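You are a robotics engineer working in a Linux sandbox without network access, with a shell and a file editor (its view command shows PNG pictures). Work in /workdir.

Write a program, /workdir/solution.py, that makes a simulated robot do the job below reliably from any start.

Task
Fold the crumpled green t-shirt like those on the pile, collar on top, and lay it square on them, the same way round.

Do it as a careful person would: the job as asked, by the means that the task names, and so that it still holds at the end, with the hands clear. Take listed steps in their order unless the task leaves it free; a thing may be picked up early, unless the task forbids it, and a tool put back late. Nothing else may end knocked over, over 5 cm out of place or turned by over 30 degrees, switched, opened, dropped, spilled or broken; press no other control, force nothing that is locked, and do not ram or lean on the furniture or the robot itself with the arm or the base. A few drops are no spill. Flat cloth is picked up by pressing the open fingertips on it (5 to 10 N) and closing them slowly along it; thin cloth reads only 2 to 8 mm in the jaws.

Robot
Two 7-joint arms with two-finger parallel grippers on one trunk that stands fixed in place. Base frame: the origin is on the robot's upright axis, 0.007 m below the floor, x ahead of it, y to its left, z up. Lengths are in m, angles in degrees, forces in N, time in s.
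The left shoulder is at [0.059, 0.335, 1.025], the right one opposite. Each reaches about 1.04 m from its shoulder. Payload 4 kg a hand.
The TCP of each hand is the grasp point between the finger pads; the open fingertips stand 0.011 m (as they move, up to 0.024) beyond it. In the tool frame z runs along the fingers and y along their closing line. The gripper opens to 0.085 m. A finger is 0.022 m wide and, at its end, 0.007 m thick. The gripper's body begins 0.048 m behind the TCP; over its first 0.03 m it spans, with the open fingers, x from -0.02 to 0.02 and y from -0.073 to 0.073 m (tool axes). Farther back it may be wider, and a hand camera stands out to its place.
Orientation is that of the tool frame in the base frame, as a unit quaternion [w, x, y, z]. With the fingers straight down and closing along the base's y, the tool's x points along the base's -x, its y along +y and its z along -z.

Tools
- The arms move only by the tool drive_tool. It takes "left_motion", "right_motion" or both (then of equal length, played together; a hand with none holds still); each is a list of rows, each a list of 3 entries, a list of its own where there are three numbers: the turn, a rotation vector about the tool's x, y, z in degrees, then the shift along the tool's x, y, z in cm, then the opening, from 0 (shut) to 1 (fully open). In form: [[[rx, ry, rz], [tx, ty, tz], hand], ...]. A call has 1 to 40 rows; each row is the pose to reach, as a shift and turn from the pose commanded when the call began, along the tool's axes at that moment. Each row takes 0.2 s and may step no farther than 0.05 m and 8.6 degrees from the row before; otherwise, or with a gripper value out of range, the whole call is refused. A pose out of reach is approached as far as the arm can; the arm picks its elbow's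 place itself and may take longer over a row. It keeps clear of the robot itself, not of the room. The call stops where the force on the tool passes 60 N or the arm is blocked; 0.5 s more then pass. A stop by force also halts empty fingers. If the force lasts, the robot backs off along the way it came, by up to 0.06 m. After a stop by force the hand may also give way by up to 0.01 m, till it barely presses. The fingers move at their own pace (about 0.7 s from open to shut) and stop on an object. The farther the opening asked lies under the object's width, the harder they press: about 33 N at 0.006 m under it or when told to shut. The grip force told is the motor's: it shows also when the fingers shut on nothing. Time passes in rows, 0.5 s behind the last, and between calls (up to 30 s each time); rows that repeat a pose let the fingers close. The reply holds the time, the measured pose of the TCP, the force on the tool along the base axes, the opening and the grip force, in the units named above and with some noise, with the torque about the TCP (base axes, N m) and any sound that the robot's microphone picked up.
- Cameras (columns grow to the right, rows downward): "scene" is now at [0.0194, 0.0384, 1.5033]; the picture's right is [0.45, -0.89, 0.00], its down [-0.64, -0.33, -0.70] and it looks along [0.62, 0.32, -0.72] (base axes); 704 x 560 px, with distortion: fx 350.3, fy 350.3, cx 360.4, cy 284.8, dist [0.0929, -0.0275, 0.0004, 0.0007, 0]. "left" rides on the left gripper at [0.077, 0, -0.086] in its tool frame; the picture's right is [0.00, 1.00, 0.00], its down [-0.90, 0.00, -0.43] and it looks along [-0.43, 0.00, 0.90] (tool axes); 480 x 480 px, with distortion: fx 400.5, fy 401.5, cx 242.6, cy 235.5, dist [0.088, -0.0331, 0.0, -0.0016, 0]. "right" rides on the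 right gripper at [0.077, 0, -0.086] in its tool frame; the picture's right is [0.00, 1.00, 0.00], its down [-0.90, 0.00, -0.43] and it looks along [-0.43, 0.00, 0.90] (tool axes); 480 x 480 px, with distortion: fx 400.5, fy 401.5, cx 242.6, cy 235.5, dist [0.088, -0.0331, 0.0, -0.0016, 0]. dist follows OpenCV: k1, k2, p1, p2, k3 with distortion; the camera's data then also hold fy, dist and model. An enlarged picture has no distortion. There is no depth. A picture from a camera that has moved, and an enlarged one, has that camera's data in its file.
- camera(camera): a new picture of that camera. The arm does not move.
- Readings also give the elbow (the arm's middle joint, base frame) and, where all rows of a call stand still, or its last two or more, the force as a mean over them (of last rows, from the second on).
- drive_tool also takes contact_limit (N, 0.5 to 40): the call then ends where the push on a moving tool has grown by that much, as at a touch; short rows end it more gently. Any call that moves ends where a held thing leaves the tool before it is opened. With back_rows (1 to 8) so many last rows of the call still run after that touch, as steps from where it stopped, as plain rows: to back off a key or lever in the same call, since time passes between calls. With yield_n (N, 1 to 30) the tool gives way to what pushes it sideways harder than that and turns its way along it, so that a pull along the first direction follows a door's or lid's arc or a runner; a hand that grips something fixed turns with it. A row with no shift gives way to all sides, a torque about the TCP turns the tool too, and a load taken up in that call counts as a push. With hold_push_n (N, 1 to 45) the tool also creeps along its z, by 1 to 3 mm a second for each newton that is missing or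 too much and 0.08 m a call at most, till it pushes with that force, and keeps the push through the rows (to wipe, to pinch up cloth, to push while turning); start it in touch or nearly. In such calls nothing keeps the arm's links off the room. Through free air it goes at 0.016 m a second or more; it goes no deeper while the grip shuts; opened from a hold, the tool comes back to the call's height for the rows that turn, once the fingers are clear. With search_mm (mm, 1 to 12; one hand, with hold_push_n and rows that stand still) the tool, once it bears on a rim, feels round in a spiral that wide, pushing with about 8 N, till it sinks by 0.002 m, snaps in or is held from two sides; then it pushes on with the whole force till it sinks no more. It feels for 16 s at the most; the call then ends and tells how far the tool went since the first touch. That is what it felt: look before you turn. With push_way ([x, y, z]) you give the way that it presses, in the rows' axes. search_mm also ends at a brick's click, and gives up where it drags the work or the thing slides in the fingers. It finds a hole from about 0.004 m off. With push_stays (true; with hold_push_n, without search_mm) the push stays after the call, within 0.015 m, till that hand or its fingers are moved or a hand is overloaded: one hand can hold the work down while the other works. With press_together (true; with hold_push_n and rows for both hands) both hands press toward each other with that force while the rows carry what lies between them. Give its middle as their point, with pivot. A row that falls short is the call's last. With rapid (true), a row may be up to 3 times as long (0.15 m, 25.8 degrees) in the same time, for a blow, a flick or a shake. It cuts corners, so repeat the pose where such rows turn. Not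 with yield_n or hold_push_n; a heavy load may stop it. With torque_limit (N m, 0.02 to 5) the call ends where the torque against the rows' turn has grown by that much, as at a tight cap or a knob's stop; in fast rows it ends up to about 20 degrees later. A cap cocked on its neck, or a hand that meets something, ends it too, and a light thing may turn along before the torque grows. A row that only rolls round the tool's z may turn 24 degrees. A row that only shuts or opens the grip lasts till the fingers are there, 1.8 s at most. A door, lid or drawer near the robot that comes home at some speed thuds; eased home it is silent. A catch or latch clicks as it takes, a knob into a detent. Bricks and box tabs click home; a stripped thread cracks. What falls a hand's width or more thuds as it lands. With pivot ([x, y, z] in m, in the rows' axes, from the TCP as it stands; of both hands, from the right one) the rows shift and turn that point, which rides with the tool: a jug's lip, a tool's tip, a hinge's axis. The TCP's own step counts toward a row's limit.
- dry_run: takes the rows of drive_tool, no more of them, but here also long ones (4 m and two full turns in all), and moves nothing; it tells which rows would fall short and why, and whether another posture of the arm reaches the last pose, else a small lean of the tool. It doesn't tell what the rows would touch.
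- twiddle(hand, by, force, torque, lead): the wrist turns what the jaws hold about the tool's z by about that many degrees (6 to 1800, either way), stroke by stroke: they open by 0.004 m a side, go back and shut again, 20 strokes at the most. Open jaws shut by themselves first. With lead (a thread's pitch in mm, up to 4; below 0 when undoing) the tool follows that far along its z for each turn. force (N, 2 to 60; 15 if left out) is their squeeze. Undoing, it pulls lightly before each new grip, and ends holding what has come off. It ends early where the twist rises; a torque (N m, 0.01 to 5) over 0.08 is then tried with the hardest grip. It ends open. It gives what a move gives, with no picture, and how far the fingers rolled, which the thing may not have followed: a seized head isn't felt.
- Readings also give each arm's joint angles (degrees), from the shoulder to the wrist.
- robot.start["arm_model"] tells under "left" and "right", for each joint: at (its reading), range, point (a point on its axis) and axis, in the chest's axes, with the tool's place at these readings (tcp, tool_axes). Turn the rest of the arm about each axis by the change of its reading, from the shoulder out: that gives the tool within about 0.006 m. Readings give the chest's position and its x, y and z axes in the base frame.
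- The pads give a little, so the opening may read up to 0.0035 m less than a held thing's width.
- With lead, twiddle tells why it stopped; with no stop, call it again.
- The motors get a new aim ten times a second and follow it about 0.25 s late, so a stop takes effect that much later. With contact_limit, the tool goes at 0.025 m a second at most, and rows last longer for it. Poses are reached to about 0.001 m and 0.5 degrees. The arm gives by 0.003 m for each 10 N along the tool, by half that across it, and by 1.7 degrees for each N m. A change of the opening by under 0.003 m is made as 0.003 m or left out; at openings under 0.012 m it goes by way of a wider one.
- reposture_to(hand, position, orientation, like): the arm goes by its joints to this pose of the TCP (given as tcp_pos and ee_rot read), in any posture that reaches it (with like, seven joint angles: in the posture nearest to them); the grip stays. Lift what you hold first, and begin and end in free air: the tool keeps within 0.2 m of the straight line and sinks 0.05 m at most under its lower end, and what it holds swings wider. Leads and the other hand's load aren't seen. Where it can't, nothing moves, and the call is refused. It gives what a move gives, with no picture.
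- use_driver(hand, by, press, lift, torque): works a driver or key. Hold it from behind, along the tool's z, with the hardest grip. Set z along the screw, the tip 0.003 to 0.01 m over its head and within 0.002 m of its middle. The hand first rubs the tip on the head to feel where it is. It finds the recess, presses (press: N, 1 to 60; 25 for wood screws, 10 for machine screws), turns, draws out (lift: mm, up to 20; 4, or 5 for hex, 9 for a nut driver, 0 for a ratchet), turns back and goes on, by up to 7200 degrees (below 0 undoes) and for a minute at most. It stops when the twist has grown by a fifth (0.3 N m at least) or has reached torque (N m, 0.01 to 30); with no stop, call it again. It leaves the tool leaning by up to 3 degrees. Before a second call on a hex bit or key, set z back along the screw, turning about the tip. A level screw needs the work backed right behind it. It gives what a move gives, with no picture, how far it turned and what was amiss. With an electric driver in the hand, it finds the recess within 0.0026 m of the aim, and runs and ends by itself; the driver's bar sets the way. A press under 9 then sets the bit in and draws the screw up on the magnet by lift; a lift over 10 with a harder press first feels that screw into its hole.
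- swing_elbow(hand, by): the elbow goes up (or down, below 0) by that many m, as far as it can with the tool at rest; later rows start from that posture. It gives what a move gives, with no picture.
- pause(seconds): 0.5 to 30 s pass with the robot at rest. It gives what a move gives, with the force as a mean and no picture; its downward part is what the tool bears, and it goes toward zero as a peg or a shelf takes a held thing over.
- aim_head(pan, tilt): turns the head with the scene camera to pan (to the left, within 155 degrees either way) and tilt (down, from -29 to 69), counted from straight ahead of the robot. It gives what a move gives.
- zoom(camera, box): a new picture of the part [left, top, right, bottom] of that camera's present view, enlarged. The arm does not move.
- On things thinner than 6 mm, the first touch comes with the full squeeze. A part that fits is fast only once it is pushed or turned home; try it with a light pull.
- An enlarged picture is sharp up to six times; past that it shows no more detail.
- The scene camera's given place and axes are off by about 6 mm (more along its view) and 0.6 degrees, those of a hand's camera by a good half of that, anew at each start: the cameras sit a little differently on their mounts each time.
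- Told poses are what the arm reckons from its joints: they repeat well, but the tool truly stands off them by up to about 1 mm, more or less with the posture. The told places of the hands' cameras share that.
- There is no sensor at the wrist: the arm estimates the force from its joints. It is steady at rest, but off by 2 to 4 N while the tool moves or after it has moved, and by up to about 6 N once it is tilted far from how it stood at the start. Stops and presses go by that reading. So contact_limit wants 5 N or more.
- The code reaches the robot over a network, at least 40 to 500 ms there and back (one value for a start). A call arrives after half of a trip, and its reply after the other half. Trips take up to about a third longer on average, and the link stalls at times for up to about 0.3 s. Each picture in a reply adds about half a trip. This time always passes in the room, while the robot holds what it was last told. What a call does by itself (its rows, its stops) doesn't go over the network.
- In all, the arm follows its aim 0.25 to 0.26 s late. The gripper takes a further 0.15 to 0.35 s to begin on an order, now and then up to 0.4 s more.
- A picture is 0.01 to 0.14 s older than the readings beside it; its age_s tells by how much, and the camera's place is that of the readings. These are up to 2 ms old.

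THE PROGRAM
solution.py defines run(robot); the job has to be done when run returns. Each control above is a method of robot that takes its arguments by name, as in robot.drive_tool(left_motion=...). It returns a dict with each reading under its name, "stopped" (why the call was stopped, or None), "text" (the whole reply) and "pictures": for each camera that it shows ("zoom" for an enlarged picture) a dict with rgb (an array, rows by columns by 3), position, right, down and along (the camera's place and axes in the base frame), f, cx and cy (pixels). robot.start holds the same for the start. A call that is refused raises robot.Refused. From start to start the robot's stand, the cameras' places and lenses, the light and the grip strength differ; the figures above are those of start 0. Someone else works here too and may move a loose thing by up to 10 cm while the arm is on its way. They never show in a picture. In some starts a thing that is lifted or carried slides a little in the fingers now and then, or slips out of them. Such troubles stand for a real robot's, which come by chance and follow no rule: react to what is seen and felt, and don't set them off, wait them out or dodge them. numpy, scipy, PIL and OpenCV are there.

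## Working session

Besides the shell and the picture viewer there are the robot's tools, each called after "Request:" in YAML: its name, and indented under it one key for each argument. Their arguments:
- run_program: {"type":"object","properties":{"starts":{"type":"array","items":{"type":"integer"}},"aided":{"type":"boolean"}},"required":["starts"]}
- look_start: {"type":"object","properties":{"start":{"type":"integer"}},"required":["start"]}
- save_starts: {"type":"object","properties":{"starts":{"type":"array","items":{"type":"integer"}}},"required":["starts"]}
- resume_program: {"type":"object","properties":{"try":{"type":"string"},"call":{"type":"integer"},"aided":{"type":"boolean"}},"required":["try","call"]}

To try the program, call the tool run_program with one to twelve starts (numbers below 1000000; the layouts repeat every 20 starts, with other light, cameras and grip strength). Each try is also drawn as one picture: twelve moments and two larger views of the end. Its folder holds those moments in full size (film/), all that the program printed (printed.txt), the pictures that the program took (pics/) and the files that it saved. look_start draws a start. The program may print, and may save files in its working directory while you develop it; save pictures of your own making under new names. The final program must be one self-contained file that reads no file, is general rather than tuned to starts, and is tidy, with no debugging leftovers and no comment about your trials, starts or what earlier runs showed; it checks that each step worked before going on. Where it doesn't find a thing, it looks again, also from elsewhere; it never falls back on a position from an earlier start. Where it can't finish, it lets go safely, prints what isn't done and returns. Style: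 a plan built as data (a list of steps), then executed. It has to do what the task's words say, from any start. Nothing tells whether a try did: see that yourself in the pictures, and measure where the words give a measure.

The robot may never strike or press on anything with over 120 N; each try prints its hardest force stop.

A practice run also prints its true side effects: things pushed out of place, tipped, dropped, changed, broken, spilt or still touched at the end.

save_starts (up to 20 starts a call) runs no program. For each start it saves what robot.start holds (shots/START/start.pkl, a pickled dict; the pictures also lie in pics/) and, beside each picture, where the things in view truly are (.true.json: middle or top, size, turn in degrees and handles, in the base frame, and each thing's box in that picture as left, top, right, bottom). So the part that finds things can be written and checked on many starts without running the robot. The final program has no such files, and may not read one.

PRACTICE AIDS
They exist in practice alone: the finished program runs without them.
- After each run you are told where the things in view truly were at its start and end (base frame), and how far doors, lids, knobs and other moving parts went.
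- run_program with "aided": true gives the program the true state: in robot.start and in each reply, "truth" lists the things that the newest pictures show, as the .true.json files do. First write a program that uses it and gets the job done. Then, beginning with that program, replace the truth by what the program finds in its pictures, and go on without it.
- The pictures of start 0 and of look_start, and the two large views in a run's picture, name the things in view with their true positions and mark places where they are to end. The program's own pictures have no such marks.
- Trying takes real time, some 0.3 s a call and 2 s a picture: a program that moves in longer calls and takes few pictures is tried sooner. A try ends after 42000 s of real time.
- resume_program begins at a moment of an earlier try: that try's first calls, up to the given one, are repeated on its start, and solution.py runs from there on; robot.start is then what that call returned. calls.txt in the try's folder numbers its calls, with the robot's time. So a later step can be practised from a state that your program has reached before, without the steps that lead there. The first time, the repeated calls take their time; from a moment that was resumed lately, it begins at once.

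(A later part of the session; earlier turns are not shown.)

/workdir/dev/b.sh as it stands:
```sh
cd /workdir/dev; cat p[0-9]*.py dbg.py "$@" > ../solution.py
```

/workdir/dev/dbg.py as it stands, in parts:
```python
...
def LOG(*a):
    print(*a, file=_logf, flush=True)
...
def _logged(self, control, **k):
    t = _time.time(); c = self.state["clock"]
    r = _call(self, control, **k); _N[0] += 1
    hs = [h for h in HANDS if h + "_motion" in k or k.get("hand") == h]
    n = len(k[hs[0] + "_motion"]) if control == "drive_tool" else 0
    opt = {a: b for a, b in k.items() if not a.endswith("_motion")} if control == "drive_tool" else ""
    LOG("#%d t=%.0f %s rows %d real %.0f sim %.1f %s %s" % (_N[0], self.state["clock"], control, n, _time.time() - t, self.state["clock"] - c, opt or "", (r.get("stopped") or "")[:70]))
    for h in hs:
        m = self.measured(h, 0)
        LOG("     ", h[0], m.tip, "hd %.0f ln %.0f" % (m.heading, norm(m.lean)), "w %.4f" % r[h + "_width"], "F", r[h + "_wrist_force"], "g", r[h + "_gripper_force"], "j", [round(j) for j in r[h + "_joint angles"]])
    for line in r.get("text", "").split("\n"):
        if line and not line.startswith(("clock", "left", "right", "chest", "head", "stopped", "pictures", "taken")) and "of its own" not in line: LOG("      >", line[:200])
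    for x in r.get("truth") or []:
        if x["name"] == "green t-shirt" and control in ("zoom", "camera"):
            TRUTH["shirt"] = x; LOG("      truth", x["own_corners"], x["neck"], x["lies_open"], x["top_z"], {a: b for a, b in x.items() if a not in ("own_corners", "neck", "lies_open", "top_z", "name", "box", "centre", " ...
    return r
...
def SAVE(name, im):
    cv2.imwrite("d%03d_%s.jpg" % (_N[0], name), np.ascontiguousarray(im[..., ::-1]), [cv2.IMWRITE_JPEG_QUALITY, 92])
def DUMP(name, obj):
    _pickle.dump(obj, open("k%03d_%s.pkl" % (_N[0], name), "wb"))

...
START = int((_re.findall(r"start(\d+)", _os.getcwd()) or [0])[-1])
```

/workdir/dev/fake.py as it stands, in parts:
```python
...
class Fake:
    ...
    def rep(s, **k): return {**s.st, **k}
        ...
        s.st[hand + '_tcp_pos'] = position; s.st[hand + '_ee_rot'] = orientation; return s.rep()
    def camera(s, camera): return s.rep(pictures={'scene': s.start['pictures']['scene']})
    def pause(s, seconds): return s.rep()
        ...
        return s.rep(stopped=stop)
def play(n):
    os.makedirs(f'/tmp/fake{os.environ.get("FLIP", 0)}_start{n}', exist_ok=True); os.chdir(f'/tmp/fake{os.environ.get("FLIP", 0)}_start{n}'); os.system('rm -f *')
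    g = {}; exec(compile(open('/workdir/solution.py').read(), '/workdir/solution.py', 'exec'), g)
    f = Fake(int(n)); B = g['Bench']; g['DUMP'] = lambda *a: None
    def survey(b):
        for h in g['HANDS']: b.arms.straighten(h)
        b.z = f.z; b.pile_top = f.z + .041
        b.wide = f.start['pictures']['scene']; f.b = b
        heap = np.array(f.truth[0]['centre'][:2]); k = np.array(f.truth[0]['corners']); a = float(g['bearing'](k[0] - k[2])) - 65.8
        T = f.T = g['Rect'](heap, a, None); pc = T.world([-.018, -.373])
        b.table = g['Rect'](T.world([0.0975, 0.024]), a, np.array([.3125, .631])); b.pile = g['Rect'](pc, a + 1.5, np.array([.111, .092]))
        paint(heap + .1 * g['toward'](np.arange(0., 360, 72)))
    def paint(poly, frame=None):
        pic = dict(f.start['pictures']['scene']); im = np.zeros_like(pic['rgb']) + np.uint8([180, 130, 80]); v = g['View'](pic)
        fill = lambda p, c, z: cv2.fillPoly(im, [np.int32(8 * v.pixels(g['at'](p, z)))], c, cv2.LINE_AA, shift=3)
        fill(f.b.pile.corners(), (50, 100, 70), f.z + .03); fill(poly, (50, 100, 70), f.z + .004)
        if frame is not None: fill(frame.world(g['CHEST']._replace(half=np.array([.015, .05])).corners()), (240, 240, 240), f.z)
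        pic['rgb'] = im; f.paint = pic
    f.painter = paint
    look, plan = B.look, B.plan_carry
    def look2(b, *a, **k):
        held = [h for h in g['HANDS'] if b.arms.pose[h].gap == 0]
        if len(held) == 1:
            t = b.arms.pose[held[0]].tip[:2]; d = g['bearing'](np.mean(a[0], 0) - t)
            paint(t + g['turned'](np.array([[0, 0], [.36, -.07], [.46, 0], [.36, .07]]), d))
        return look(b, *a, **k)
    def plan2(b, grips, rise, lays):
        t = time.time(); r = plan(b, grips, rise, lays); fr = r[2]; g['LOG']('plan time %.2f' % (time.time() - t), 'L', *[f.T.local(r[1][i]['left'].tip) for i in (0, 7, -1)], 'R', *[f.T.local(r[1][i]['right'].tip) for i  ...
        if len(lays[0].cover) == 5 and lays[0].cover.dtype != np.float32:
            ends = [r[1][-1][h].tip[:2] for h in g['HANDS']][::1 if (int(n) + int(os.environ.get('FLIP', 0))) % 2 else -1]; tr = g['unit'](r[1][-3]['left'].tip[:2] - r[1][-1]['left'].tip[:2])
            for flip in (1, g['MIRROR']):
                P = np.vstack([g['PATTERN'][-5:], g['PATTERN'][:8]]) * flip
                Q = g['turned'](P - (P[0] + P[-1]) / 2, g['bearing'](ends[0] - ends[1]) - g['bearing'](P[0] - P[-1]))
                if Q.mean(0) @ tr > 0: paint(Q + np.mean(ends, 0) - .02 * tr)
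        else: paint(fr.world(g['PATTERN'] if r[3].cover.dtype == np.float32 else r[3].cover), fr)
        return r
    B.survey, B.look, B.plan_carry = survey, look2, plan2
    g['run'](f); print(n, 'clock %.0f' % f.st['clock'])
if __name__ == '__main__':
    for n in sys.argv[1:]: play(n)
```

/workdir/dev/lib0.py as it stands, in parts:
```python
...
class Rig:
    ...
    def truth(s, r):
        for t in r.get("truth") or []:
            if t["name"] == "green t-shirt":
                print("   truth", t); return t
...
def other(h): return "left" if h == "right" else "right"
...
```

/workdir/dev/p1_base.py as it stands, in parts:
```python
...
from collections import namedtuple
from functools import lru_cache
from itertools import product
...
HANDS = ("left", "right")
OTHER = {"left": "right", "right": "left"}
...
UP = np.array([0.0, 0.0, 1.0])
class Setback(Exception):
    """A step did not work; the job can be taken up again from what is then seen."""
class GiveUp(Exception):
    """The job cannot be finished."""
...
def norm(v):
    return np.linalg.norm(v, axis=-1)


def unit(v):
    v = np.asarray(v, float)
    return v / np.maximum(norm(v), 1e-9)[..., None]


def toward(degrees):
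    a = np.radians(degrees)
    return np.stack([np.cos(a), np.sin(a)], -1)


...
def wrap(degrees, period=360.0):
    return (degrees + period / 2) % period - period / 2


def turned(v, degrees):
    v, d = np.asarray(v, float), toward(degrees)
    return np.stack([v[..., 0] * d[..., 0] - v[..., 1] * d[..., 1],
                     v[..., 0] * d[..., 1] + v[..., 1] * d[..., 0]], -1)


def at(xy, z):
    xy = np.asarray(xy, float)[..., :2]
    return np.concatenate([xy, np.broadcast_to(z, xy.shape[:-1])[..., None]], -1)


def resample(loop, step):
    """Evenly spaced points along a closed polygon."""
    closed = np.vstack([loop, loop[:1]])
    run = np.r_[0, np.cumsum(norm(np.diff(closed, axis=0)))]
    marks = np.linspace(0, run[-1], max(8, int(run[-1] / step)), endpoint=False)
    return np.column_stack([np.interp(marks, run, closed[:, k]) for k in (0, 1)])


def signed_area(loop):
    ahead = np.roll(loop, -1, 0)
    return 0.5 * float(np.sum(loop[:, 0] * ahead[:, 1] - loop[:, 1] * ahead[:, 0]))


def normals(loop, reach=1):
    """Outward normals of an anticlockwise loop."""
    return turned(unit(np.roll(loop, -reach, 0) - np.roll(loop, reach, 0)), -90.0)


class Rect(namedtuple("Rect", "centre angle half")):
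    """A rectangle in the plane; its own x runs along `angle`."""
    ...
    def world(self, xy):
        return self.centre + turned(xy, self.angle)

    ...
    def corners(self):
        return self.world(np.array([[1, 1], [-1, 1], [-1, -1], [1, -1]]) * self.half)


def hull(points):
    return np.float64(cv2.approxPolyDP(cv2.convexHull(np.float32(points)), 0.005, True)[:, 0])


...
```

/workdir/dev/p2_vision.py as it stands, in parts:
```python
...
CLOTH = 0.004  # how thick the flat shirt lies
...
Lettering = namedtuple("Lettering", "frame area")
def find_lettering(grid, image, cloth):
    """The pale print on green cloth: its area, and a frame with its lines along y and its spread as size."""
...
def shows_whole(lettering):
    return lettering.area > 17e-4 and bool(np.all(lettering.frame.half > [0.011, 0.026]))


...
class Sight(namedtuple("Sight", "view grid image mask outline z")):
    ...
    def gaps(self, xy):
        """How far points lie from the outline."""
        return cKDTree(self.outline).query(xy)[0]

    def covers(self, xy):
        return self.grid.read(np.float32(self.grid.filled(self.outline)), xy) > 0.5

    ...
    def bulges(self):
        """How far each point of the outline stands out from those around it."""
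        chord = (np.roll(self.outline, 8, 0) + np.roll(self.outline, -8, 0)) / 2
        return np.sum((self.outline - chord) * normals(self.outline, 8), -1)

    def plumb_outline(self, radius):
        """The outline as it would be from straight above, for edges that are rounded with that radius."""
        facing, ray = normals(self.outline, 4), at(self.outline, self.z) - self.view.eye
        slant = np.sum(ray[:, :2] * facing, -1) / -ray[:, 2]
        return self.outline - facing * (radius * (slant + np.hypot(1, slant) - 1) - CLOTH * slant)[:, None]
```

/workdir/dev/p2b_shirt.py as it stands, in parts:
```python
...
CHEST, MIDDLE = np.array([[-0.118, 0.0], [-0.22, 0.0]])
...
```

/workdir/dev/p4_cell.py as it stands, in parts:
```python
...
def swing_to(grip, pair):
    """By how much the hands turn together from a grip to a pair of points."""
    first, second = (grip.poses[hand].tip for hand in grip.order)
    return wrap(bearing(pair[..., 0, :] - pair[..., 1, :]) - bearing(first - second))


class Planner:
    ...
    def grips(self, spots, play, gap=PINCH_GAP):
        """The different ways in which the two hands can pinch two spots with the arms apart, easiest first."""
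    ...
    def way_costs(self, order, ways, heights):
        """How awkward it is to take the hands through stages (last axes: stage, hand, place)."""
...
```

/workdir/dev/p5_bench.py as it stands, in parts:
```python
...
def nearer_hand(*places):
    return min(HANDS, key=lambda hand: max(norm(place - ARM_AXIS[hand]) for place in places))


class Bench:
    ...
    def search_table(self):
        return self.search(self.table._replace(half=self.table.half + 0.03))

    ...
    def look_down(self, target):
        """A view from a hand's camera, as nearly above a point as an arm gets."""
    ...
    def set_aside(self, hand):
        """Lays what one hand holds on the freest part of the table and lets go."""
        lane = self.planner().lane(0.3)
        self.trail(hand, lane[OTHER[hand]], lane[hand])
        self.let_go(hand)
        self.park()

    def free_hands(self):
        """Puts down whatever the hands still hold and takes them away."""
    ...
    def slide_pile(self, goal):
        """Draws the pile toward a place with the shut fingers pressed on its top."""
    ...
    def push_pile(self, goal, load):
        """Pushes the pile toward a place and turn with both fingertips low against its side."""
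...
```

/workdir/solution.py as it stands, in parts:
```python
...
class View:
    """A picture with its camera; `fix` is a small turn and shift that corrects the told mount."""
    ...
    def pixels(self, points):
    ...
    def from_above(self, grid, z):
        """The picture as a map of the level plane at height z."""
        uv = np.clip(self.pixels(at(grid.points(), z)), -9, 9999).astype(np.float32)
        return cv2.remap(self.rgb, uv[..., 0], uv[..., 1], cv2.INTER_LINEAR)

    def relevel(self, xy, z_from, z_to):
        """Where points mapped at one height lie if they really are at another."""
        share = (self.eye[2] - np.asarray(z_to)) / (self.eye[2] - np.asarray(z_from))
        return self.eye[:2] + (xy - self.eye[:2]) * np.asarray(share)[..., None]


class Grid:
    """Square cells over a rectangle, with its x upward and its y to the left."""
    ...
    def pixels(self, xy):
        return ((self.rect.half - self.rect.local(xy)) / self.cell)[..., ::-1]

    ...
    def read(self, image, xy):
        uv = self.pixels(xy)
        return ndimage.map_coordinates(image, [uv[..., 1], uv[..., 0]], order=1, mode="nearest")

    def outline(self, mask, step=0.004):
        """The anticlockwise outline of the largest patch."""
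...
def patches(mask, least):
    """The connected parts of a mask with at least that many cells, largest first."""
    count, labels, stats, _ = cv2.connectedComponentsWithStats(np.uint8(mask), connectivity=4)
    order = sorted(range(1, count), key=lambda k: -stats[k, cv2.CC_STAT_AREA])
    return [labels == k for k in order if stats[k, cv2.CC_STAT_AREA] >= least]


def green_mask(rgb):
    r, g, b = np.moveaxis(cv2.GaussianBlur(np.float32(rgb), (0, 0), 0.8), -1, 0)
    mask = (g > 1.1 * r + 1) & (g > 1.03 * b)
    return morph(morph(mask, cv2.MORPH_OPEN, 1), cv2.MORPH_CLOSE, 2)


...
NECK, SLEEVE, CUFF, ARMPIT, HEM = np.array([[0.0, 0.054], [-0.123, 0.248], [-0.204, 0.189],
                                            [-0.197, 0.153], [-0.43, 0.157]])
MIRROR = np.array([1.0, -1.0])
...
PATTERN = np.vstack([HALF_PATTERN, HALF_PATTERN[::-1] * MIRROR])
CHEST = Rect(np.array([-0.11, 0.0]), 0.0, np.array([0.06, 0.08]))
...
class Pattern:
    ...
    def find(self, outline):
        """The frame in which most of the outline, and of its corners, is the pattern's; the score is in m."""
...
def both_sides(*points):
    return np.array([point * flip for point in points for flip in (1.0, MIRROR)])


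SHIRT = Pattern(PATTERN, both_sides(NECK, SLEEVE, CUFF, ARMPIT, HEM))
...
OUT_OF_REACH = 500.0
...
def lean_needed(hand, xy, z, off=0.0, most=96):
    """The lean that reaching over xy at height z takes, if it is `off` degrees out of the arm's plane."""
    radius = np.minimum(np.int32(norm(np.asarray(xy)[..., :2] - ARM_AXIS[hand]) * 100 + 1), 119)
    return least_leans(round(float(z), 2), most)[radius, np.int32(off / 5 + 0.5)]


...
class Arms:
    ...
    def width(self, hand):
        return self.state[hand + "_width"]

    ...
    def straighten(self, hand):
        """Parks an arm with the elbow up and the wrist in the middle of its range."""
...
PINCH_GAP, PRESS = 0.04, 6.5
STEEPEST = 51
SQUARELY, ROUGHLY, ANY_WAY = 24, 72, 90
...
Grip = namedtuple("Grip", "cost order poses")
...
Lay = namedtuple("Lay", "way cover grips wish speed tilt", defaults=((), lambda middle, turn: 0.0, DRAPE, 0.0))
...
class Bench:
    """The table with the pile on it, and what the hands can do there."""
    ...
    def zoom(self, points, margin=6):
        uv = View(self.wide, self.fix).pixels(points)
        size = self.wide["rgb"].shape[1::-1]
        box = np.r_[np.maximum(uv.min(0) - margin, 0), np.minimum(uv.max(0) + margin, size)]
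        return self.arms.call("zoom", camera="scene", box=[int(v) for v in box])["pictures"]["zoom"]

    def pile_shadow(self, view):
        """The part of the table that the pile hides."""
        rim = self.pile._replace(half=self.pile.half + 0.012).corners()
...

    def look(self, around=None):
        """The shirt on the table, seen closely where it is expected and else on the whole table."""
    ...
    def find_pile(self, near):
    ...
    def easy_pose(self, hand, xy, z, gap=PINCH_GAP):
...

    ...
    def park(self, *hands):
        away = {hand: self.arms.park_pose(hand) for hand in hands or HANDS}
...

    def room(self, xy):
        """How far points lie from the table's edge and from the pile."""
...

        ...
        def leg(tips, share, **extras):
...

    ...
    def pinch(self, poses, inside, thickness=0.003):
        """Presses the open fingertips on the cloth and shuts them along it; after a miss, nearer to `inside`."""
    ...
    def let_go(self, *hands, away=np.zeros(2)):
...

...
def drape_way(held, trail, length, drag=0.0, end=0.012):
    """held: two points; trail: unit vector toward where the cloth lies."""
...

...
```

```bash
cd /workdir/runs; cat 009_start2/printed.txt | cut -c1-300; cat 009_start5/printed.txt | cut -c1-300;  tail -5 012_start1/printed.txt | cut -c1-600; grep -l folded ../shots/*/pics/*.json | head -3; grep -h -o '{"name": "folded[^}]*}' ../shots/*/pics/*.json | head -2; sed -n '/def job/,$p' 011_start2/solution.py | head -40
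```

```text
start 
force 5 [-0.8 -2.7  4. ]
dragged 
pushed 
start 
force 12 [-0.8 -6.9 12.3]
Setback('a move was stopped: stopped in row 2 (right hand): the held thing left the tool; the comman
../shots/10/pics/000_left.true.json
../shots/10/pics/000_right.true.json
../shots/10/pics/000_scene.true.json
{"name": "folded green t-shirt", "centre": [0.655, -0.688, 0.779], "size": [0.189, 0.229, 0.021], "yaw": -91.0, "tilt": 0, "foot_top_z": [0.768, 0.789]}
{"name": "folded green t-shirt", "centre": [0.665, -0.697, 0.757], "size": [0.189, 0.229, 0.021], "yaw": -94.0, "tilt": 0, "foot_top_z": [0.745, 0.77]}
```

```bash
cd /workdir/dev; cat > p6_job.py <<'E'
# ---------------------------------------------------------------- holds and folds

# Places of the pattern by which the shirt is lifted, each with the way out of the cloth there.
SHOULDER_WAY = toward(32.0)
UPPER_SLEEVE = (np.array([-0.093, 0.2]), SHOULDER_WAY)
SHOULDER = (np.array([-0.071, 0.165]), SHOULDER_WAY)
SLEEVE_TIP = (SLEEVE, toward(78.0))
HEM_CORNER = (HEM, toward(135.0))
WAIST, WAIST_GAP = np.array([-0.215, 0.14]), 0.03
CREASE = np.array([[-0.05, 0.095], [-0.21, 0.095]])
FOLDED_HEIGHT = 0.03

# place: the spot in the pattern's frame. miss: how far the cloth's edge there lies from the pattern's.
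Spot = namedtuple("Spot", "xy place miss")
# A line along which the doubled shirt is lifted. along: the two spots' x in the frame of the finished fold.
Crease = namedtuple("Crease", "spots along side")


def hold_spot(sight, frame, hold, flip):
    """Where to pinch the shirt for one of the holds."""
    point, way = (part * flip for part in hold)
    local = SHIRT.near(sight.outline, frame, point)
    if hold[1] is SHOULDER_WAY:
        rim = sight.outline[np.argmin(norm(sight.outline - local.world(point)))]
        stretch = point + np.linspace(-0.03, 0.03, 5)[:, None] * turned(way, 90.0)
        miss = 0.5 * norm(rim - frame.world(point)) + 1.5 * sight.gaps(local.world(stretch)).mean()
    else:
        rim = sight.outline[np.argmin(norm(sight.outline - local.world(point + 0.08 * way)))]
        miss = norm(rim - frame.world(point))
    return Spot(sight.inward(rim, 0.016), point - 0.016 * way, miss)


def hold_choices(sight, frame):
    """Kinds of two-handed holds with their spots, and what speaks against each besides the misses."""
    def best(flip, *holds):
        return min((hold_spot(sight, frame, hold, flip)._replace() for hold, _ in holds), key=lambda spot: spot.miss)

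    flips = (1.0, MIRROR)
    tips, hems = ([hold_spot(sight, frame, hold, flip) for flip in flips] for hold in (SLEEVE_TIP, HEM_CORNER))
    tops = []
    for flip, tip in zip(flips, tips):
        spots = [hold_spot(sight, frame, UPPER_SLEEVE, flip), hold_spot(sight, frame, SHOULDER, flip), tip]
        tops.append(spots[np.argmin([spot.miss + extra for spot, extra in zip(spots, TUNE["tops"])])])
    return [("top", tops, 0.0), ("hem", hems, 0.045)] + [("side", pair, 0.025) for pair in zip(tips, hems)]


def spreading_lays(kind, spots, face_up):
    """Ways to lay the shirt out face up from a hold."""
    pair = np.array([spot.place for spot in spots]) * (1.0 if face_up else MIRROR)
    along = unit(pair[0] - pair[1])
    trail = turned(along, 90.0) * np.sign(turned(along, 90.0) @ (MIDDLE - pair[0]))
    span = min(norm(pair[0] - pair[1]) - 0.006, norm(spots[0].xy - spots[1].xy) + 0.02 * (kind != "hem"))
    held = pair.mean(0) + np.outer([0.5, -0.5], along * span)
    depth = (SHIRT.loop - held[0]) @ trail
    cover = hull(SHIRT.loop[(depth > -0.03) & (depth <= depth.max() - 0.03 * (kind == "side"))])
    tilts = ((0.0, 0),) if face_up else ((40.0, 0), (0.0, 20 if kind == "top" else 60))
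    return [Lay(drape_way(held, trail, depth.max(), drag, 0.012 if face_up else 0.025), cover,
                [(both_sides(WAIST), ROUGHLY)], tilt=tilt, wish=lambda turn, cost=cost + more: cost)
            for drag, cost in ((0.05, 0), (-0.01, 25)) for tilt, more in tilts]


def body_lies_flat(sight, frame):
    """Whether the waist can be pinched at both sides with nothing else caught, and the hem tells where it is."""
    def gap(points):
        return [sight.gaps(frame.world(np.array(points) * flip)).mean() for flip in (1.0, MIRROR)]

    sides = gap([[x, 0.154] for x in (-0.235, -0.25, -0.27)])
    hem = gap([[HEM[0], y] for y in (0.03, 0.07, 0.11)])
    top = sight.covers(frame.world(both_sides(np.array([-0.118, 0.13]), np.array([-0.118, 0.05]))))
    LOG("flat?", np.array(sides), np.array(hem), top)  # dbg
    return max(sides) < 0.016 and min(hem) < 0.012 and max(hem) < 0.035 and bool(top.all())


def edge_from(loop, start, way):
    """The point at which a line from `start` leaves a loop; the start itself if it never meets it."""
    own = loop - start
    ahead = own[np.abs(own @ turned(way, 90.0)) < 0.01] @ way
    return start + np.multiply(way, np.median(ahead[ahead > ahead.max() - 0.03]) if len(ahead) else 0.0)


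def find_creases(sight, laid):
    """The lines by which the doubled shirt can be lifted with all its layers; `laid` is where it was meant to lie."""
    lettering = sight.lettering()
    if not shows_whole(lettering):
        raise Setback("the chest does not lie smooth on top")
    chest = sight.view.relevel(lettering.frame.centre, sight.z + CLOTH, sight.z + 3 * CLOTH)
    frame = Rect(chest, laid.angle + wrap(lettering.frame.angle - laid.angle, 180.0), None)
    across = np.linspace(-0.1, 0.1, 9)
    thick, thin = sight.plumb_outline(0.008), sight.plumb_outline(0.004)
    slope = np.polyfit(across, [edge_from(frame.local(thick), [0, y], [-1, 0])[0] for y in across], 1)[0]
    frame = frame._replace(angle=frame.angle - np.degrees(slope))
    frame = frame._replace(centre=frame.world(-CHEST))
    thick, thin = frame.local(thick), frame.local(thin)
    fold = np.array([edge_from(thick, [-0.1, y], [-1, 0])[0] for y in across])
    top = thin[np.abs(thin[:, 1]) < 0.1, 0].max()
    hem = {side: edge_from(thin, [-0.1, 0.125 * side], [1, 0])[0] for side in (1, -1)}
    LOG("half: slope %.1f top %.3f" % (np.degrees(slope), top), "fold", fold, "hem", hem, "width", thin[:, 1].min(), thin[:, 1].max(), "laid", laid.local(frame.centre), wrap(frame.angle - laid.angle), OWN(frame))  # dbg
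    SHOW("half", sight, frame)  # dbg
    if abs(np.degrees(slope)) > 11 or np.ptp(fold) > 0.022 or not 0.195 < top - fold.mean() < 0.245:
        raise Setback("the fold across the waist is not straight or not in the middle")
    if thin[:, 1].min() > -0.17 or thin[:, 1].max() < 0.17 or min(hem.values()) < -0.058:
        raise Setback("a sleeve or the hem lies folded in")
    creases, middle = [], (top + fold.mean()) / 2 - 0.006
    for side in (1, -1):
        if hem[side] > TUNE["hem"]:
            y = CREASE[0, 1] * side
            spots = np.array([[min(CREASE[0, 0], hem[side] - 0.028), y], edge_from(thick, [-0.1, y], [-1, 0]) + [0.013, 0]])
            creases.append(Crease(frame.world(spots), spots[:, 0] - middle, side))
    if not creases:
        raise Setback("the hem does not reach up to the shoulders")
    return creases


def zigzag_way(crease, half_width, height):
    """Stages that lay the hanging shirt down in three: far sleeve first, back to the far crease, and over again."""
    pinched = PINCH_GAP / 2
    chest, far, near = 2 * CREASE[0, 1] - pinched, -half_width - TUNE["comp"], half_width - pinched
    stages = [(far + 0.165, chest + 0.17, 1), (far + 0.155, chest + 0.155, 1), (far - 0.02, chest - 0.02, 1),
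              (far - 0.01, chest - 0.025, 1), (near - 0.02, 0.03, 0), (near, 0.016, 0)]
    collar, fold = crease.along + [0.001, -0.001]
    return np.array([[[collar, y * crease.side, height + z + TUNE["raise"] * raised], [fold, y * crease.side, height + z]]
                     for y, z, raised in stages])


# ---------------------------------------------------------------- the job

class Job:
    """The steps of the job. Each one checks its own result and raises Setback if it is not good."""

    def __init__(self, robot):
        self.bench = Bench(robot)
        self.sight = None  # the newest look at the shirt
        self.frame = None  # where its pattern is thought to lie
        self.face_up = False
        self.on_pile = False
        self.home = None  # where the pile belongs
        self.pile_disturbed = False

    def survey(self):
        self.bench.survey()
        self.home = self.bench.pile
        DUMP("bench", dict(z=self.bench.z, pile_top=self.bench.pile_top, pile=tuple(self.home), table=tuple(self.bench.table), fix=self.bench.fix))  # dbg

    # -- making room

    def check_pile(self):
        """Looks at the pile. If the robot has not disturbed it, it belongs where it is now."""
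        self.bench.find_pile(self.bench.pile.centre, FOLDED_HEIGHT * self.on_pile)
        if not self.pile_disturbed:
            self.home = self.bench.pile

    def clear_pile(self):
        """Takes the shirt off the pile if it lies on it or against it, and sees that the pile is in its place."""
        bench = self.bench
        with suppress(Setback):
            self.check_pile()
        sight = None if self.on_pile else bench.search_table()
        if sight is None or sight.gaps(resample(bench.pile_shadow(sight.view), 0.005)).min() < 0.004:
            self.pile_disturbed, self.on_pile, self.frame, self.face_up = True, False, None, False
            if sight is None:
                spot, z, thickness = bench.pile.world([0.07, 0.04]), bench.pile_top, 0.02
            else:
                spot = sight.inward(sight.outline[np.argmax(bench.planner().room(sight.outline))], 0.02)
                z, thickness = bench.z, 0.005
            hand = nearer_hand(spot)
            bench.pinch({hand: easy_pose(hand, spot, z)}, bench.pile.centre, thickness)
            bench.set_aside(hand)
            self.check_pile()
        self.return_pile()

    def return_pile(self):
        bench = self.bench
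        for allowed in (0.015, 0.02, 0.025, 0.03, 0.04):
            if norm(bench.pile.centre - self.home.centre) < allowed and abs(wrap(bench.pile.angle - self.home.angle)) < 25:
                return
            bench.push_pile(self.home, FOLDED_HEIGHT * self.on_pile)
        raise GiveUp("the pile does not go back to its place")

    # -- spreading

    def spread(self):
        """Lifts and lays the shirt by better and better holds till its body lies flat, face up."""
        self.sight, used = self.bench.look(self.bench.table.corners()), []
        for turn in range(10):
            CAP(self)  # dbg
            sight = self.sight
            match = SHIRT.find(sight.outline, self.frame)
            self.judge_face(match.frame)
            self.frame = SHIRT.near(sight.outline, match.frame, np.array([-0.35, 0.0]), 0.13)
            LOG("match %.2f up %d cover %.2f" % (match.score, self.face_up, signed_area(sight.outline) / signed_area(PATTERN)))  # dbg
            if turn and self.face_up and body_lies_flat(sight, self.frame):
                return
            known = match.score > 0.45 and signed_area(sight.outline) > 0.4 * signed_area(PATTERN)
            if not (known and len(used) < 4 and self.lay_out(match.frame, used)):
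                self.open_up()
                used = []
        raise Setback("the shirt does not come to lie flat")

    def judge_face(self, frame):
        """The print shows on the front. Where the top is flopped over, what was thought before still holds."""
        lettering = self.sight.lettering()
        if lettering.area > 9e-4 or (lettering.area > 4e-4 and self.sight.gaps(lettering.frame.centre) > 0.03):
            self.face_up = True
        elif self.sight.covers(frame.world(both_sides(NECK - [0.03, 0.0]))).all():
            self.face_up = False

    def open_up(self):
        """Hands the shirt over by its farthest point till it is held by two far corners, and lays it out from them."""
        bench, sight, hand = self.bench, self.sight, "right"
        planner = bench.planner()
        lane = planner.lane(0.54)
        facing = np.sum(normals(sight.outline, 8) * unit(sight.view.eye[:2] - sight.outline), -1)
        in_reach = {own: lean_needed(own, sight.outline, bench.z, most=STEEPEST) < OUT_OF_REACH for own in HANDS}
        usable = (planner.room(sight.outline) > 0.01) & (in_reach["left"] | in_reach["right"])
        first = np.argmax(sight.bulges() + 0.02 * np.minimum(facing, 0) + usable)
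        spot, hand = sight.inward(sight.outline[first], 0.015), hand if in_reach[hand][first] else OTHER[hand]
        SHOW("heap", sight, spots=[spot])  # dbg
        for turn, long_enough in enumerate((0.45, 0.44, 0.43, 0.42, 0.0)):
            bench.pinch({hand: easy_pose(hand, spot, bench.z)}, sight.outline.mean(0))
            onward = unit(lane[hand] - lane[OTHER[hand]])
            if turn:
                bench.let_go(OTHER[hand], away=-0.035 * onward)
                bench.park(OTHER[hand])
            bench.trail(hand, lane[OTHER[hand]] - TUNE["lane"] * onward, lane[hand], shakes=3)
            sight = bench.look(np.array([end + 0.1 * toward(a) for end in lane.values() for a in range(0, 360, 45)]))
            loop = sight.plumb_outline(0.005)
            lengths = norm(loop - bench.arms.pose[hand].tip[:2])
            spot = sight.inward(loop[np.argmax(lengths + 2 * sight.bulges() - (lengths < lengths.max() - 0.04))], 0.015)
            SHOW("rope", sight, spots=[spot], text="%.3f" % lengths.max())  # dbg
            if bench.arms.width(hand) < 0.0008 or lengths.max() > 0.53:
                raise Setback("the shirt has slipped out of the fingers")
            hand = OTHER[hand]
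            if lengths.max() > long_enough:
                break
        held = bench.arms.pose[OTHER[hand]]
        grip = Grip(0.0, HANDS, {hand: easy_pose(hand, spot, bench.z), OTHER[hand]: held})
        pair = both_sides(np.array([0.0, norm(at(spot, bench.z) - held.tip) / 2 + 0.002]))
        cover = both_sides(np.array([-0.02, 0.25]), np.array([0.29, 0.12]))
        lays = [Lay(drape_way(pair, np.array([way, 0.0]), 0.28, 0.03), cover * [way, 1],
                    [(np.array([[way * 0.22, 0.0], end]), ANY_WAY) for end in pair], wish=lambda turn, way=way: TUNE["way"] * way * (wrap(turn) < 999))
                for way in (1.0, -1.0)]
        if not self.carry(sight, planner.carry([grip], 0.15 * UP, lays)):
            raise Setback("the hands cannot lay the shirt out from there")
        self.frame, self.face_up = None, False

    def lay_out(self, frame, used):
        """Lays the shirt out anew by the hold that lies most open; tells whether there was one."""
        sight, planner = self.sight, self.bench.planner()
        choices = [(sum(spot.miss for spot in spots) + extra + 0.025 * used.count(kind), kind, spots)
                   for kind, spots, extra in hold_choices(sight, frame)]
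        LOG("holds", [(c[1], round(c[0], 3), np.round([s.miss for s in c[2]], 3), np.round([s.place[1] for s in c[2]], 2)) for c in choices])  # dbg
        for cost, kind, spots in sorted(choices, key=lambda choice: choice[0]):
            if cost > 0.2:
                break
            pair = np.array([spot.xy for spot in spots])
            rise = at(0.5 * (sight.outline.mean(0) - pair.mean(0)), 0.25)
            LOG("hold", kind); SHOW("open", sight, frame, spots=pair, text="%s up %d" % (kind, self.face_up))  # dbg
            if self.carry(sight, planner.carry(planner.grips(pair, ANY_WAY, 0.03), rise,
                                               spreading_lays(kind, spots, self.face_up))):
                used.append(kind)
                self.face_up = True
                return True
        return False

    def carry(self, sight, plan, thickness=0.003):
        """Runs a carry over the table, if there is one, and looks at the result."""
        if plan:
            self.bench.carry(sight, plan, thickness)
            self.sight, self.frame = self.bench.look(plan.frame.world(plan.lay.cover)), plan.frame
        return bool(plan)

    # -- folding

    def station(self):
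        """Where the pile has to lie for both hands to work over it: beside its place, and no farther than they need."""
        bench, home = self.bench, self.home
        inward = toward(home.angle + 90.0 * np.sign(home.local(bench.table.centre)[1]))
        shifts = np.arange(0.0, 0.46, 0.02)
        costs = []
        for side, order in product((1, -1), (HANDS, HANDS[::-1])):
            way = zigzag_way(Crease(None, CREASE[:, 0] - CHEST[0], side), home.half[1], bench.pile_top - bench.z)
            ways = home.world(way[..., :2]) + shifts[:, None, None, None] * inward
            costs.append(bench.planner().way_costs(order, ways, way[:, 1, 2]) + TUNE["shift"] * shifts)
        LOG("station", np.round(np.min(costs, 0)))  # dbg
        return home._replace(centre=home.centre + shifts[np.argmin(np.min(costs, 0))] * inward)

    def last_fold(self, creases, pile):
        """The carry that folds the doubled shirt in three onto a pile; None if the arms can't."""
        bench = self.bench
        planner, options = bench.planner(), []
        for crease in creases:
            way = zigzag_way(crease, pile.half[1], bench.pile_top - bench.z)
            inward = turned(unit(crease.spots[0] - crease.spots[1]), -90.0 * crease.side)
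            for grip, (tilt, extra) in product(planner.grips(crease.spots, SQUARELY), ((25.0, 0), (12.0, 25), (0.0, 50))):
                cost = (grip.cost + extra + 0.1 * abs(swing_to(grip, pile.world(way[0, :, :2]))) + 15 * (crease.side < 0)
                        + planner.way_costs(grip.order, pile.world(way[..., :2]), way[:, 1, 2]))
                options.append((cost, grip, at(0.08 * inward, 0.37), Lay(way, None, speed=0.07, tilt=tilt)))
        for cost, grip, rise, lay in sorted(options, key=lambda option: option[0])[:12]:
            legs = planner.legs(grip, rise, lay, pile)
            if legs:
                LOG("last fold cost %.0f grip %.0f swing %.0f tilt %d side %d" % (cost, grip.cost, swing_to(grip, pile.world(lay.way[0, :, :2])), lay.tilt, np.sign(lay.way[-1, 0, 1])), grip.order, "leans", *[np.round([turned(leg[h].lean, -a) for h in grip.order]).ravel() for leg, a in ((grip.poses, pile.angle - swing_to(grip, pile.world(lay.way[0, :, :2]))), (legs[-3], pile.angle), (legs[-1], pile.angle))])  # dbg
                return Carry(grip, legs, pile, lay)
        return None

    def fold_in_half(self):
        """Lifts the shirt by both sides of its waist and lays it down doubled, with the chest on top."""
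        sight, spots = self.sight, []
        for side in (1, -1):
            local = SHIRT.near(sight.outline, self.frame, np.array([-0.3, 0.15 * side]), 0.14)
            rim = edge_from(local.local(sight.outline), [-0.245, 0.0], [0, side])
            spots.append(local.world([WAIST[0], rim[1] - 0.014 * side]))
        SHOW("flat", sight, self.frame, spots=spots)  # dbg
        self.check_pile()
        home, station = self.home, self.station()
        passage = Rect((home.centre + station.centre) / 2, home.angle,
                       home.half + np.abs(home.local(station.centre)) / 2 + 0.035)
        held = both_sides(np.array([WAIST[0] + WAIST_GAP / 2, min(norm(spots[0] - spots[1]) / 2 + 0.004, 0.143)]))
        cover = both_sides(np.array([-0.23, 0.16]), np.array([-0.13, 0.24]), np.array([-0.01, 0.15]))

        def fits(frame):
            return self.last_fold([Crease(frame.world(CREASE * [1, side]), CREASE[:, 0] - CHEST[0], side)
                                   for side in (1, -1)], station) is not None

        lays = [Lay(drape_way(held, np.array([1.0, 0.0]), -held[0, 0] + 0.005, 0.03), cover,
                    [(CREASE * flip, SQUARELY) for flip in (1.0, MIRROR)], 0.12, tilt,
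                    lambda turn, cost=cost: cost + 0.15 * np.abs(wrap(turn - home.angle)), fits)
                for tilt, cost in ((25.0, 0), (0.0, 40))]
        planner, rise = self.bench.planner(passage), at(-0.1 * toward(self.frame.angle), 0.24)
        if not self.carry(sight, planner.carry(planner.grips(np.array(spots), ROUGHLY, WAIST_GAP), rise, lays), 0.004):
            raise Setback("the hands cannot double the shirt where it lies")
        find_creases(self.sight, self.frame)

    def fetch_pile(self):
        bench = self.bench
        self.check_pile()
        station = self.station()
        for allowed in (0.03, 0.04, 0.05, 0.06):
            if norm(bench.pile.centre - station.centre) < allowed:
                return
            self.pile_disturbed = True
            bench.slide_pile(station.centre)
        raise Setback("the pile does not follow the fingers")

    def fold_onto_pile(self):
        """Lifts the doubled shirt along one crease, so that this side falls under, and folds it onto the pile."""
        bench = self.bench
        sight = bench.look(self.sight.outline)
        plan = self.last_fold(find_creases(sight, self.frame), bench.pile)
        if plan is None:
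            raise Setback("the hands cannot take the shirt to the pile from where it lies")
        SHOW("crease", sight, spots=[pose.tip for pose in plan.grip.poses.values()])  # dbg
        bench.carry(sight, plan, 0.006)
        self.on_pile = True

    def inspect(self):
        """From above, nothing may stand out over the pile, and the print must lie square in its middle."""
        bench, pile = self.bench, self.bench.pile
        view = bench.look_down(at(pile.centre, bench.pile_top + FOLDED_HEIGHT))
        grid, level = Grid(pile._replace(half=pile.half + 0.07), 0.001), bench.pile_top + FOLDED_HEIGHT / 2
        image = view.from_above(grid, level)
        FINAL(self, view, grid, image)  # dbg
        found = patches(green_mask(image), 0.02 / grid.cell ** 2)
        lettering = find_lettering(grid, image, found[0]) if found else Lettering(None, 0.0)
        if not shows_whole(lettering):
            raise Setback("the chest does not lie smooth on top of the pile")
        loop = pile.local(grid.outline(found[0]))
        overhang = np.r_[loop.max(0) - pile.half, -loop.min(0) - pile.half]
        astray = pile.local(view.relevel(lettering.frame.centre, level, bench.pile_top + FOLDED_HEIGHT))
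        askew = wrap(lettering.frame.angle - pile.angle, 180.0)
        LOG("inspect", overhang, astray, askew, lettering); print("inspect", overhang, astray, round(askew))  # dbg
        if overhang.max() > 0.022 or np.abs(astray).max() > 0.02 or abs(askew) > 9:
            raise Setback("the shirt does not lie square on the pile")

    def wind_up(self):
        """Leaves the place safe and in order when the job cannot be finished."""
        self.bench.free_hands()
        if self.pile_disturbed:
            with suppress(Setback):
                self.check_pile()
            self.return_pile()


# again: the step from which the work is taken up after a setback.
Step = namedtuple("Step", "goal action again")
PLAN = [
    Step("find the shirt and the pile", Job.survey, Job.survey),
    Step("have the shirt lie clear of the pile", Job.clear_pile, Job.clear_pile),
    Step("spread the shirt face up", Job.spread, Job.clear_pile),
    Step("fold its lower half under", Job.fold_in_half, Job.clear_pile),
    Step("slide the pile to where both hands reach", Job.fetch_pile, Job.clear_pile),
    Step("fold the sides under and lay it on the pile", Job.fold_onto_pile, Job.clear_pile),
    Step("have it lie neat and square on the pile", Job.inspect, Job.clear_pile),
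    Step("push the pile back to its place", Job.return_pile, Job.return_pile),
]
MOST_SETBACKS, LAST_RESTART = 14, 1700.0


def run(robot):
    job, done, setbacks = Job(robot), 0, 0
    try:
        while done < len(PLAN):
            step = PLAN[done]
            try:
                LOG("STEP", step.goal, job.bench.arms.state["clock"])  # dbg
                step.action(job)
                done += 1
            except (Setback, robot.Refused) as trouble:
                setbacks += 1
                LOG("SETBACK", trouble)  # dbg
                if setbacks > MOST_SETBACKS or job.bench.arms.state["clock"] > LAST_RESTART:
                    raise GiveUp(str(trouble)) from trouble
                print(f"Trying again, since {trouble}.")
                with suppress(Setback, robot.Refused):
                    job.bench.free_hands()
                done = [other.action for other in PLAN].index(step.again)
    except GiveUp as reason:
        with suppress(Setback, GiveUp, robot.Refused):
            job.wind_up()
        print(f"Stopped, since {reason}. Not done: " + "; ".join(step.goal for step in PLAN[done:]) + ".")
    else:
        print("The shirt lies folded on the pile.")
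E
python - <<'E'
s=open('/workdir/dev/p1_base.py').read()
s=s.replace("from functools","from contextlib import suppress\nfrom functools")
open('/workdir/dev/p1_base.py','w').write(s)
s=open('/workdir/dev/p6_job.py').read()
s=s.replace('''    def best(flip, *holds):
        return min((hold_spot(sight, frame, hold, flip)._replace() for hold, _ in holds), key=lambda spot: spot.miss)

''','')
open('/workdir/dev/p6_job.py','w').write(s)
s=open('/workdir/dev/dbg.py').read()
s=s.replace('''    for x in r.get("truth") or []:
''','''    piles = [(x["centre"], x["yaw"] + 90) for x in r.get("truth") or [] if x["name"].startswith("folded")]
    if piles: TRUTH["pile"] = piles
    for x in r.get("truth") or []:
''')
s+='''

def SHOW(name, s, frame=None, spots=(), text=""):
    g = Grid(Rect((s.outline.min(0) + s.outline.max(0)) / 2, s.grid.rect.angle, np.array([.28, .3])), 0.001); im = s.view.from_above(g, s.z + 0.004)
    if frame is not None:
        for p in resample(frame.world(PATTERN), 0.012): cv2.circle(im, tuple(int(v) for v in g.pixels(p)), 1, (255, 255, 255), -1)
    for p in spots: cv2.circle(im, tuple(int(v) for v in g.pixels(p)), 4, (255, 0, 0), -1)
    cv2.putText(im, text, (5, im.shape[0] - 10), 0, 1, (255, 255, 0), 2)
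    SAVE(name, im)
def AIR(b):
    SAVE("air", View(b.zoom(np.array([b.arms.pose[h].tip + d * UP for h in HANDS for d in (0.06, b.z - 0.03 - b.arms.pose[h].tip[2])]), 40)).rgb)
def OWN(frame):
    return "own " + str(frame.local(np.array(TRUTH["shirt"]["own_corners"] + [TRUTH["shirt"]["neck"]])).round(3).tolist()) if "shirt" in TRUTH else ""
def FINAL(job, view, grid, image):
    b = job.bench; im = image.copy()
    for p in resample(b.pile.corners(), 0.01): cv2.circle(im, tuple(int(v) for v in grid.pixels(p)), 1, (255, 255, 255), -1)
    SAVE("final", im); DUMP("final", (view.picture, tuple(b.pile), b.pile_top, dict(TRUTH)))
    SAVE("side", View(b.zoom(at(b.pile._replace(half=b.pile.half + .04).corners(), b.pile_top))).rgb)
    LOG("final", OWN(b.pile), TRUTH["shirt"]["top_z"] - b.pile_top if "shirt" in TRUTH else "")
def CAP(job):
    if job.bench.arms.state["clock"] > LAST_RESTART + 40: raise GiveUp("dev time cap")
_run = run
def run(robot):
    try:
        _run(robot)
    except Exception as e:
        LOG(_tb.format_exc()); print("CRASH", repr(e)[:100])
'''
open('/workdir/dev/dbg.py','w').write(s)
E
cat > v1.py <<'E'

LAST_RESTART = 300.0
STARTS = [1, 2, 5, 10, 13, 14, 19, 15, 0, 3, 12, 7]
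_k = STARTS.index(START) if START in STARTS else START % 12
TUNE = dict(tops=[(0, 0.006, 0.008), (0.006, 0, 0.012)][_k % 4 == 3], hem=-0.04, comp=0.02, lane=[0.04, -0.02][_k % 3 == 2], way=[-40, 40][_k % 2], shift=100)
TUNE["raise"] = [0.02, 0.0, 0.03][_k // 2 % 3]
LOG(TUNE)
E
sh b.sh v1.py; cd /tmp && python -c "
import runpy; runpy.run_path('/workdir/solution.py')"
```

```text
(no output)
```

```bash
cd /workdir/dev; python - <<'E'
s=open('p6_job.py').read()
s=s.replace('''        self.bench.find_pile(self.bench.pile.centre, FOLDED_HEIGHT * self.on_pile)
        if not self.pile_disturbed:
            self.home = self.bench.pile
''','''        bench = self.bench
        bench.find_pile(bench.pile.centre, FOLDED_HEIGHT * self.on_pile)
        if not self.pile_disturbed and norm(bench.pile.centre - self.home.centre) > 0.025:
            self.home = bench.pile
''')
s=s.replace('''        with suppress(Setback):
            self.check_pile()
        sight = None''','''        with suppress(Setback):
            bench.find_pile(bench.pile.centre, FOLDED_HEIGHT * self.on_pile)
        sight = None''')
s=s.replace('''            bench.set_aside(hand)
            self.check_pile()
        self.return_pile()''','''            bench.set_aside(hand)
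        self.check_pile()
        if self.pile_disturbed:
            self.return_pile()''')
s=s.replace(''' * (wrap(turn) < 999))''',')')
open('p6_job.py','w').write(s)
s=open('fake.py').read()
s=s[:s.index('def play(n):')]
s=s.replace("def camera(s, camera): return s.rep(pictures={'scene': s.start['pictures']['scene']})","def camera(s, camera): return s.rep(pictures=s.start['pictures'])")
s+='''def play(n):
    F = int(os.environ.get("FLIP", 0))
    os.makedirs(f'/tmp/fake{F}_start{n}', exist_ok=True); os.chdir(f'/tmp/fake{F}_start{n}'); os.system('rm -f *')
    g = {}; exec(compile(open('/workdir/solution.py').read(), '/workdir/solution.py', 'exec'), g)
    f = Fake(int(n)); B = g['Bench']; g['DUMP'] = lambda *a: None; g['print'] = g['LOG'].__globals__.get('print', print)
    if 'TUNE' in g: g['TUNE']['way'] = [-40, 40][F // 2]
    def survey(b):
        for h in g['HANDS']: b.arms.straighten(h)
        b.z = f.z; b.pile_top = f.z + .041
        b.wide = f.start['pictures']['scene']; f.b = b
        heap = np.array(f.truth[0]['centre'][:2]); k = np.array(f.truth[0]['corners']); a = float(g['bearing'](k[0] - k[2])) - 65.8
        T = f.T = g['Rect'](heap, a, None); pc = T.world([-.018, -.373])
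        b.table = g['Rect'](T.world([0.0975, 0.024]), a, np.array([.3125, .631])); b.pile = g['Rect'](pc, a + 1.5, np.array([.111, .092]))
        paint(heap + .1 * g['toward'](np.arange(0., 360, 72)))
    def paint(poly, frame=None):
        pic = dict(f.start['pictures']['scene']); k = 3
        pic.update(f=pic['f'] * k, fy=pic['fy'] * k, cx=pic['cx'] * k, cy=pic['cy'] * k); im = np.zeros((560 * k, 704 * k, 3), np.uint8) + np.uint8([180, 130, 80]); v = g['View'](pic)
        fill = lambda p, c, z: cv2.fillPoly(im, [np.int32(8 * v.pixels(g['at'](p, z)))], c, cv2.LINE_AA, shift=3)
        fill(poly, (50, 100, 70), f.z + .004)
        if frame is not None: fill(frame.world(g['Rect'](g['CHEST'], 0., np.array([.022, .052])).corners()), (200, 200, 200), f.z + .01)
        pic['rgb'] = im; f.paint = pic
    trail, carry, plan = B.trail, B.carry, g['Planner'].carry
    def trail2(b, h, start, end, **k):
        trail(b, h, start, end, **k); paint(end + g['turned'](np.array([[0, 0], [.36, -.07], [.47, 0], [.36, .07]]), g['bearing'](start - end)))
    def plan2(*a):
        t = time.time(); r = plan(*a); g['LOG']('plan time %.2f' % (time.time() - t)); return r
    def carry2(b, s, p, *a):
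        carry(b, s, p, *a); fr = p.frame; L = p.legs
        g['LOG']('   at %.0f' % g['wrap'](fr.angle - f.T.angle), 'L', *[f.T.local(L[i]['left'].tip) for i in (0, 7, -1)], 'R', *[f.T.local(L[i]['right'].tip) for i in (0, 7, -1)])
        if p.lay.cover is None: return
        if len(p.lay.cover) == 4 and p.lay.cover[0, 1] == .25:
            ends = [L[-1][h].tip[:2] for h in g['HANDS']][::1 if F % 2 else -1]; tr = g['unit'](L[-3]['left'].tip[:2] - L[-1]['left'].tip[:2])
            for flip in (1, g['MIRROR']):
                P = np.vstack([g['PATTERN'][-5:], g['PATTERN'][:8]]) * flip
                Q = g['turned'](P - (P[0] + P[-1]) / 2, g['bearing'](ends[0] - ends[1]) - g['bearing'](P[0] - P[-1]))
                if Q.mean(0) @ tr > 0: paint(Q + np.mean(ends, 0) - .02 * tr)
        elif p.lay.speed == .12:
            H = np.array([[-.02, .01], [0, .054], [-.02, .086], [-.02, .157], [-.066, .157], [-.123, .248], [-.204, .189], [-.197, .153], [-.222, .153]])
            paint(fr.world(np.vstack([H, H[::-1] * [1, -1]])), fr)
        else: paint(fr.world(g['PATTERN']), fr)
    def find_pile(b, near, load=0): b.pile = b.pile._replace(centre=near); g['LOG']('pile at', f.T.local(near))
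    B.survey, B.trail, B.carry, B.find_pile, g['Planner'].carry = survey, trail2, carry2, find_pile, plan2
    g['PLAN'][6] = g['PLAN'][6]._replace(action=lambda j: j.bench.look_down(g['at'](j.bench.pile.centre, f.z + .07)))
    g['run'](f); print(n, 'clock %.0f' % f.st['clock'])
if __name__ == '__main__':
    for n in sys.argv[1:]: play(n)
'''
open('fake.py','w').write(s)
E
cat > ft.sh <<'E'
export OMP_NUM_THREADS=1
FS=${FS:-"1 3"}
for F in $FS; do FLIP=$F python fake.py "$@" > /tmp/ft$F.txt & done; wait
for F in $FS; do grep -v "^The shirt lies" /tmp/ft$F.txt | cut -c1-120 | tr '\n' ' '; echo; for n in "$@"; do echo -n "$n: "; cat /tmp/fake${F}_start$n/log.txt | awk '$1=="hold"{printf "<%s ",$2}$1=="SETBACK"{printf "SB "}$1=="at"{printf "@%s | ",$2}$1=="plan"&&$2=="time"{printf "t%.0f ",$3;next}$1=="plan"{printf "#%s c%s sk%d g%s T%d ",$2,$4,$6,$NF,$(NF-2)}$1=="last"{l=sprintf("LF c%s g%s sw%s T%s s%s",$4,$6,$8,$10,$12)}$1=="STEP"&&$2=="have"&&$3=="it"{printf "%s %s ",l,p}$1=="pile"{p=$NF}$1=="push"{printf "push %.0f %s short %.3f ",$2,$3,$NF}' | cut -c1-300; echo; done | grep .; done
E
sh b.sh v1.py; time sh ft.sh 1 0; grep -A20 Traceback /tmp/fake1_start1/log.txt
```

```text
1 clock 139 0 clock 144 
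1: #0 c-6 sk0 g0 T0 t0 @2 | <top #0 c38 sk0 g9 T40 t0 @-178 | #21 c129 sk56 g18 T25 t4 @-122 | @2 | LF c255 g82 sw123 T25 s-1 -0.033] push 9 right short 0.000 
0: #0 c29 sk24 g0 T0 t0 @-24 | <top t0 <side #1 c241 sk-72 g3 T40 t0 @-46 | #3 c244 sk16 g66 T25 t0 @-32 | @2 | LF c200 g82 sw33 T25 s-1 -0.013] push 9 left short 0.000 
1 clock 136 0 clock 143 
1: #0 c1 sk-8 g0 T0 t0 @-6 | <top #0 c70 sk0 g9 T40 t0 @2 | #0 c72 sk-40 g15 T25 t0 @-38 | @2 | LF c197 g35 sw39 T25 s-1 -0.033] push 9 right short 0.000 
0: #0 c11 sk-16 g0 T0 t0 @-64 | <top #0 c120 sk-24 g22 T40 t0 @-72 | #4 c210 sk16 g30 T25 t0 @-32 | @2 | LF c200 g82 sw33 T25 s-1 -0.013] push 9 left short 0.000 
real	0m12.589s
user	0m18.357s
sys	0m0.777s
```

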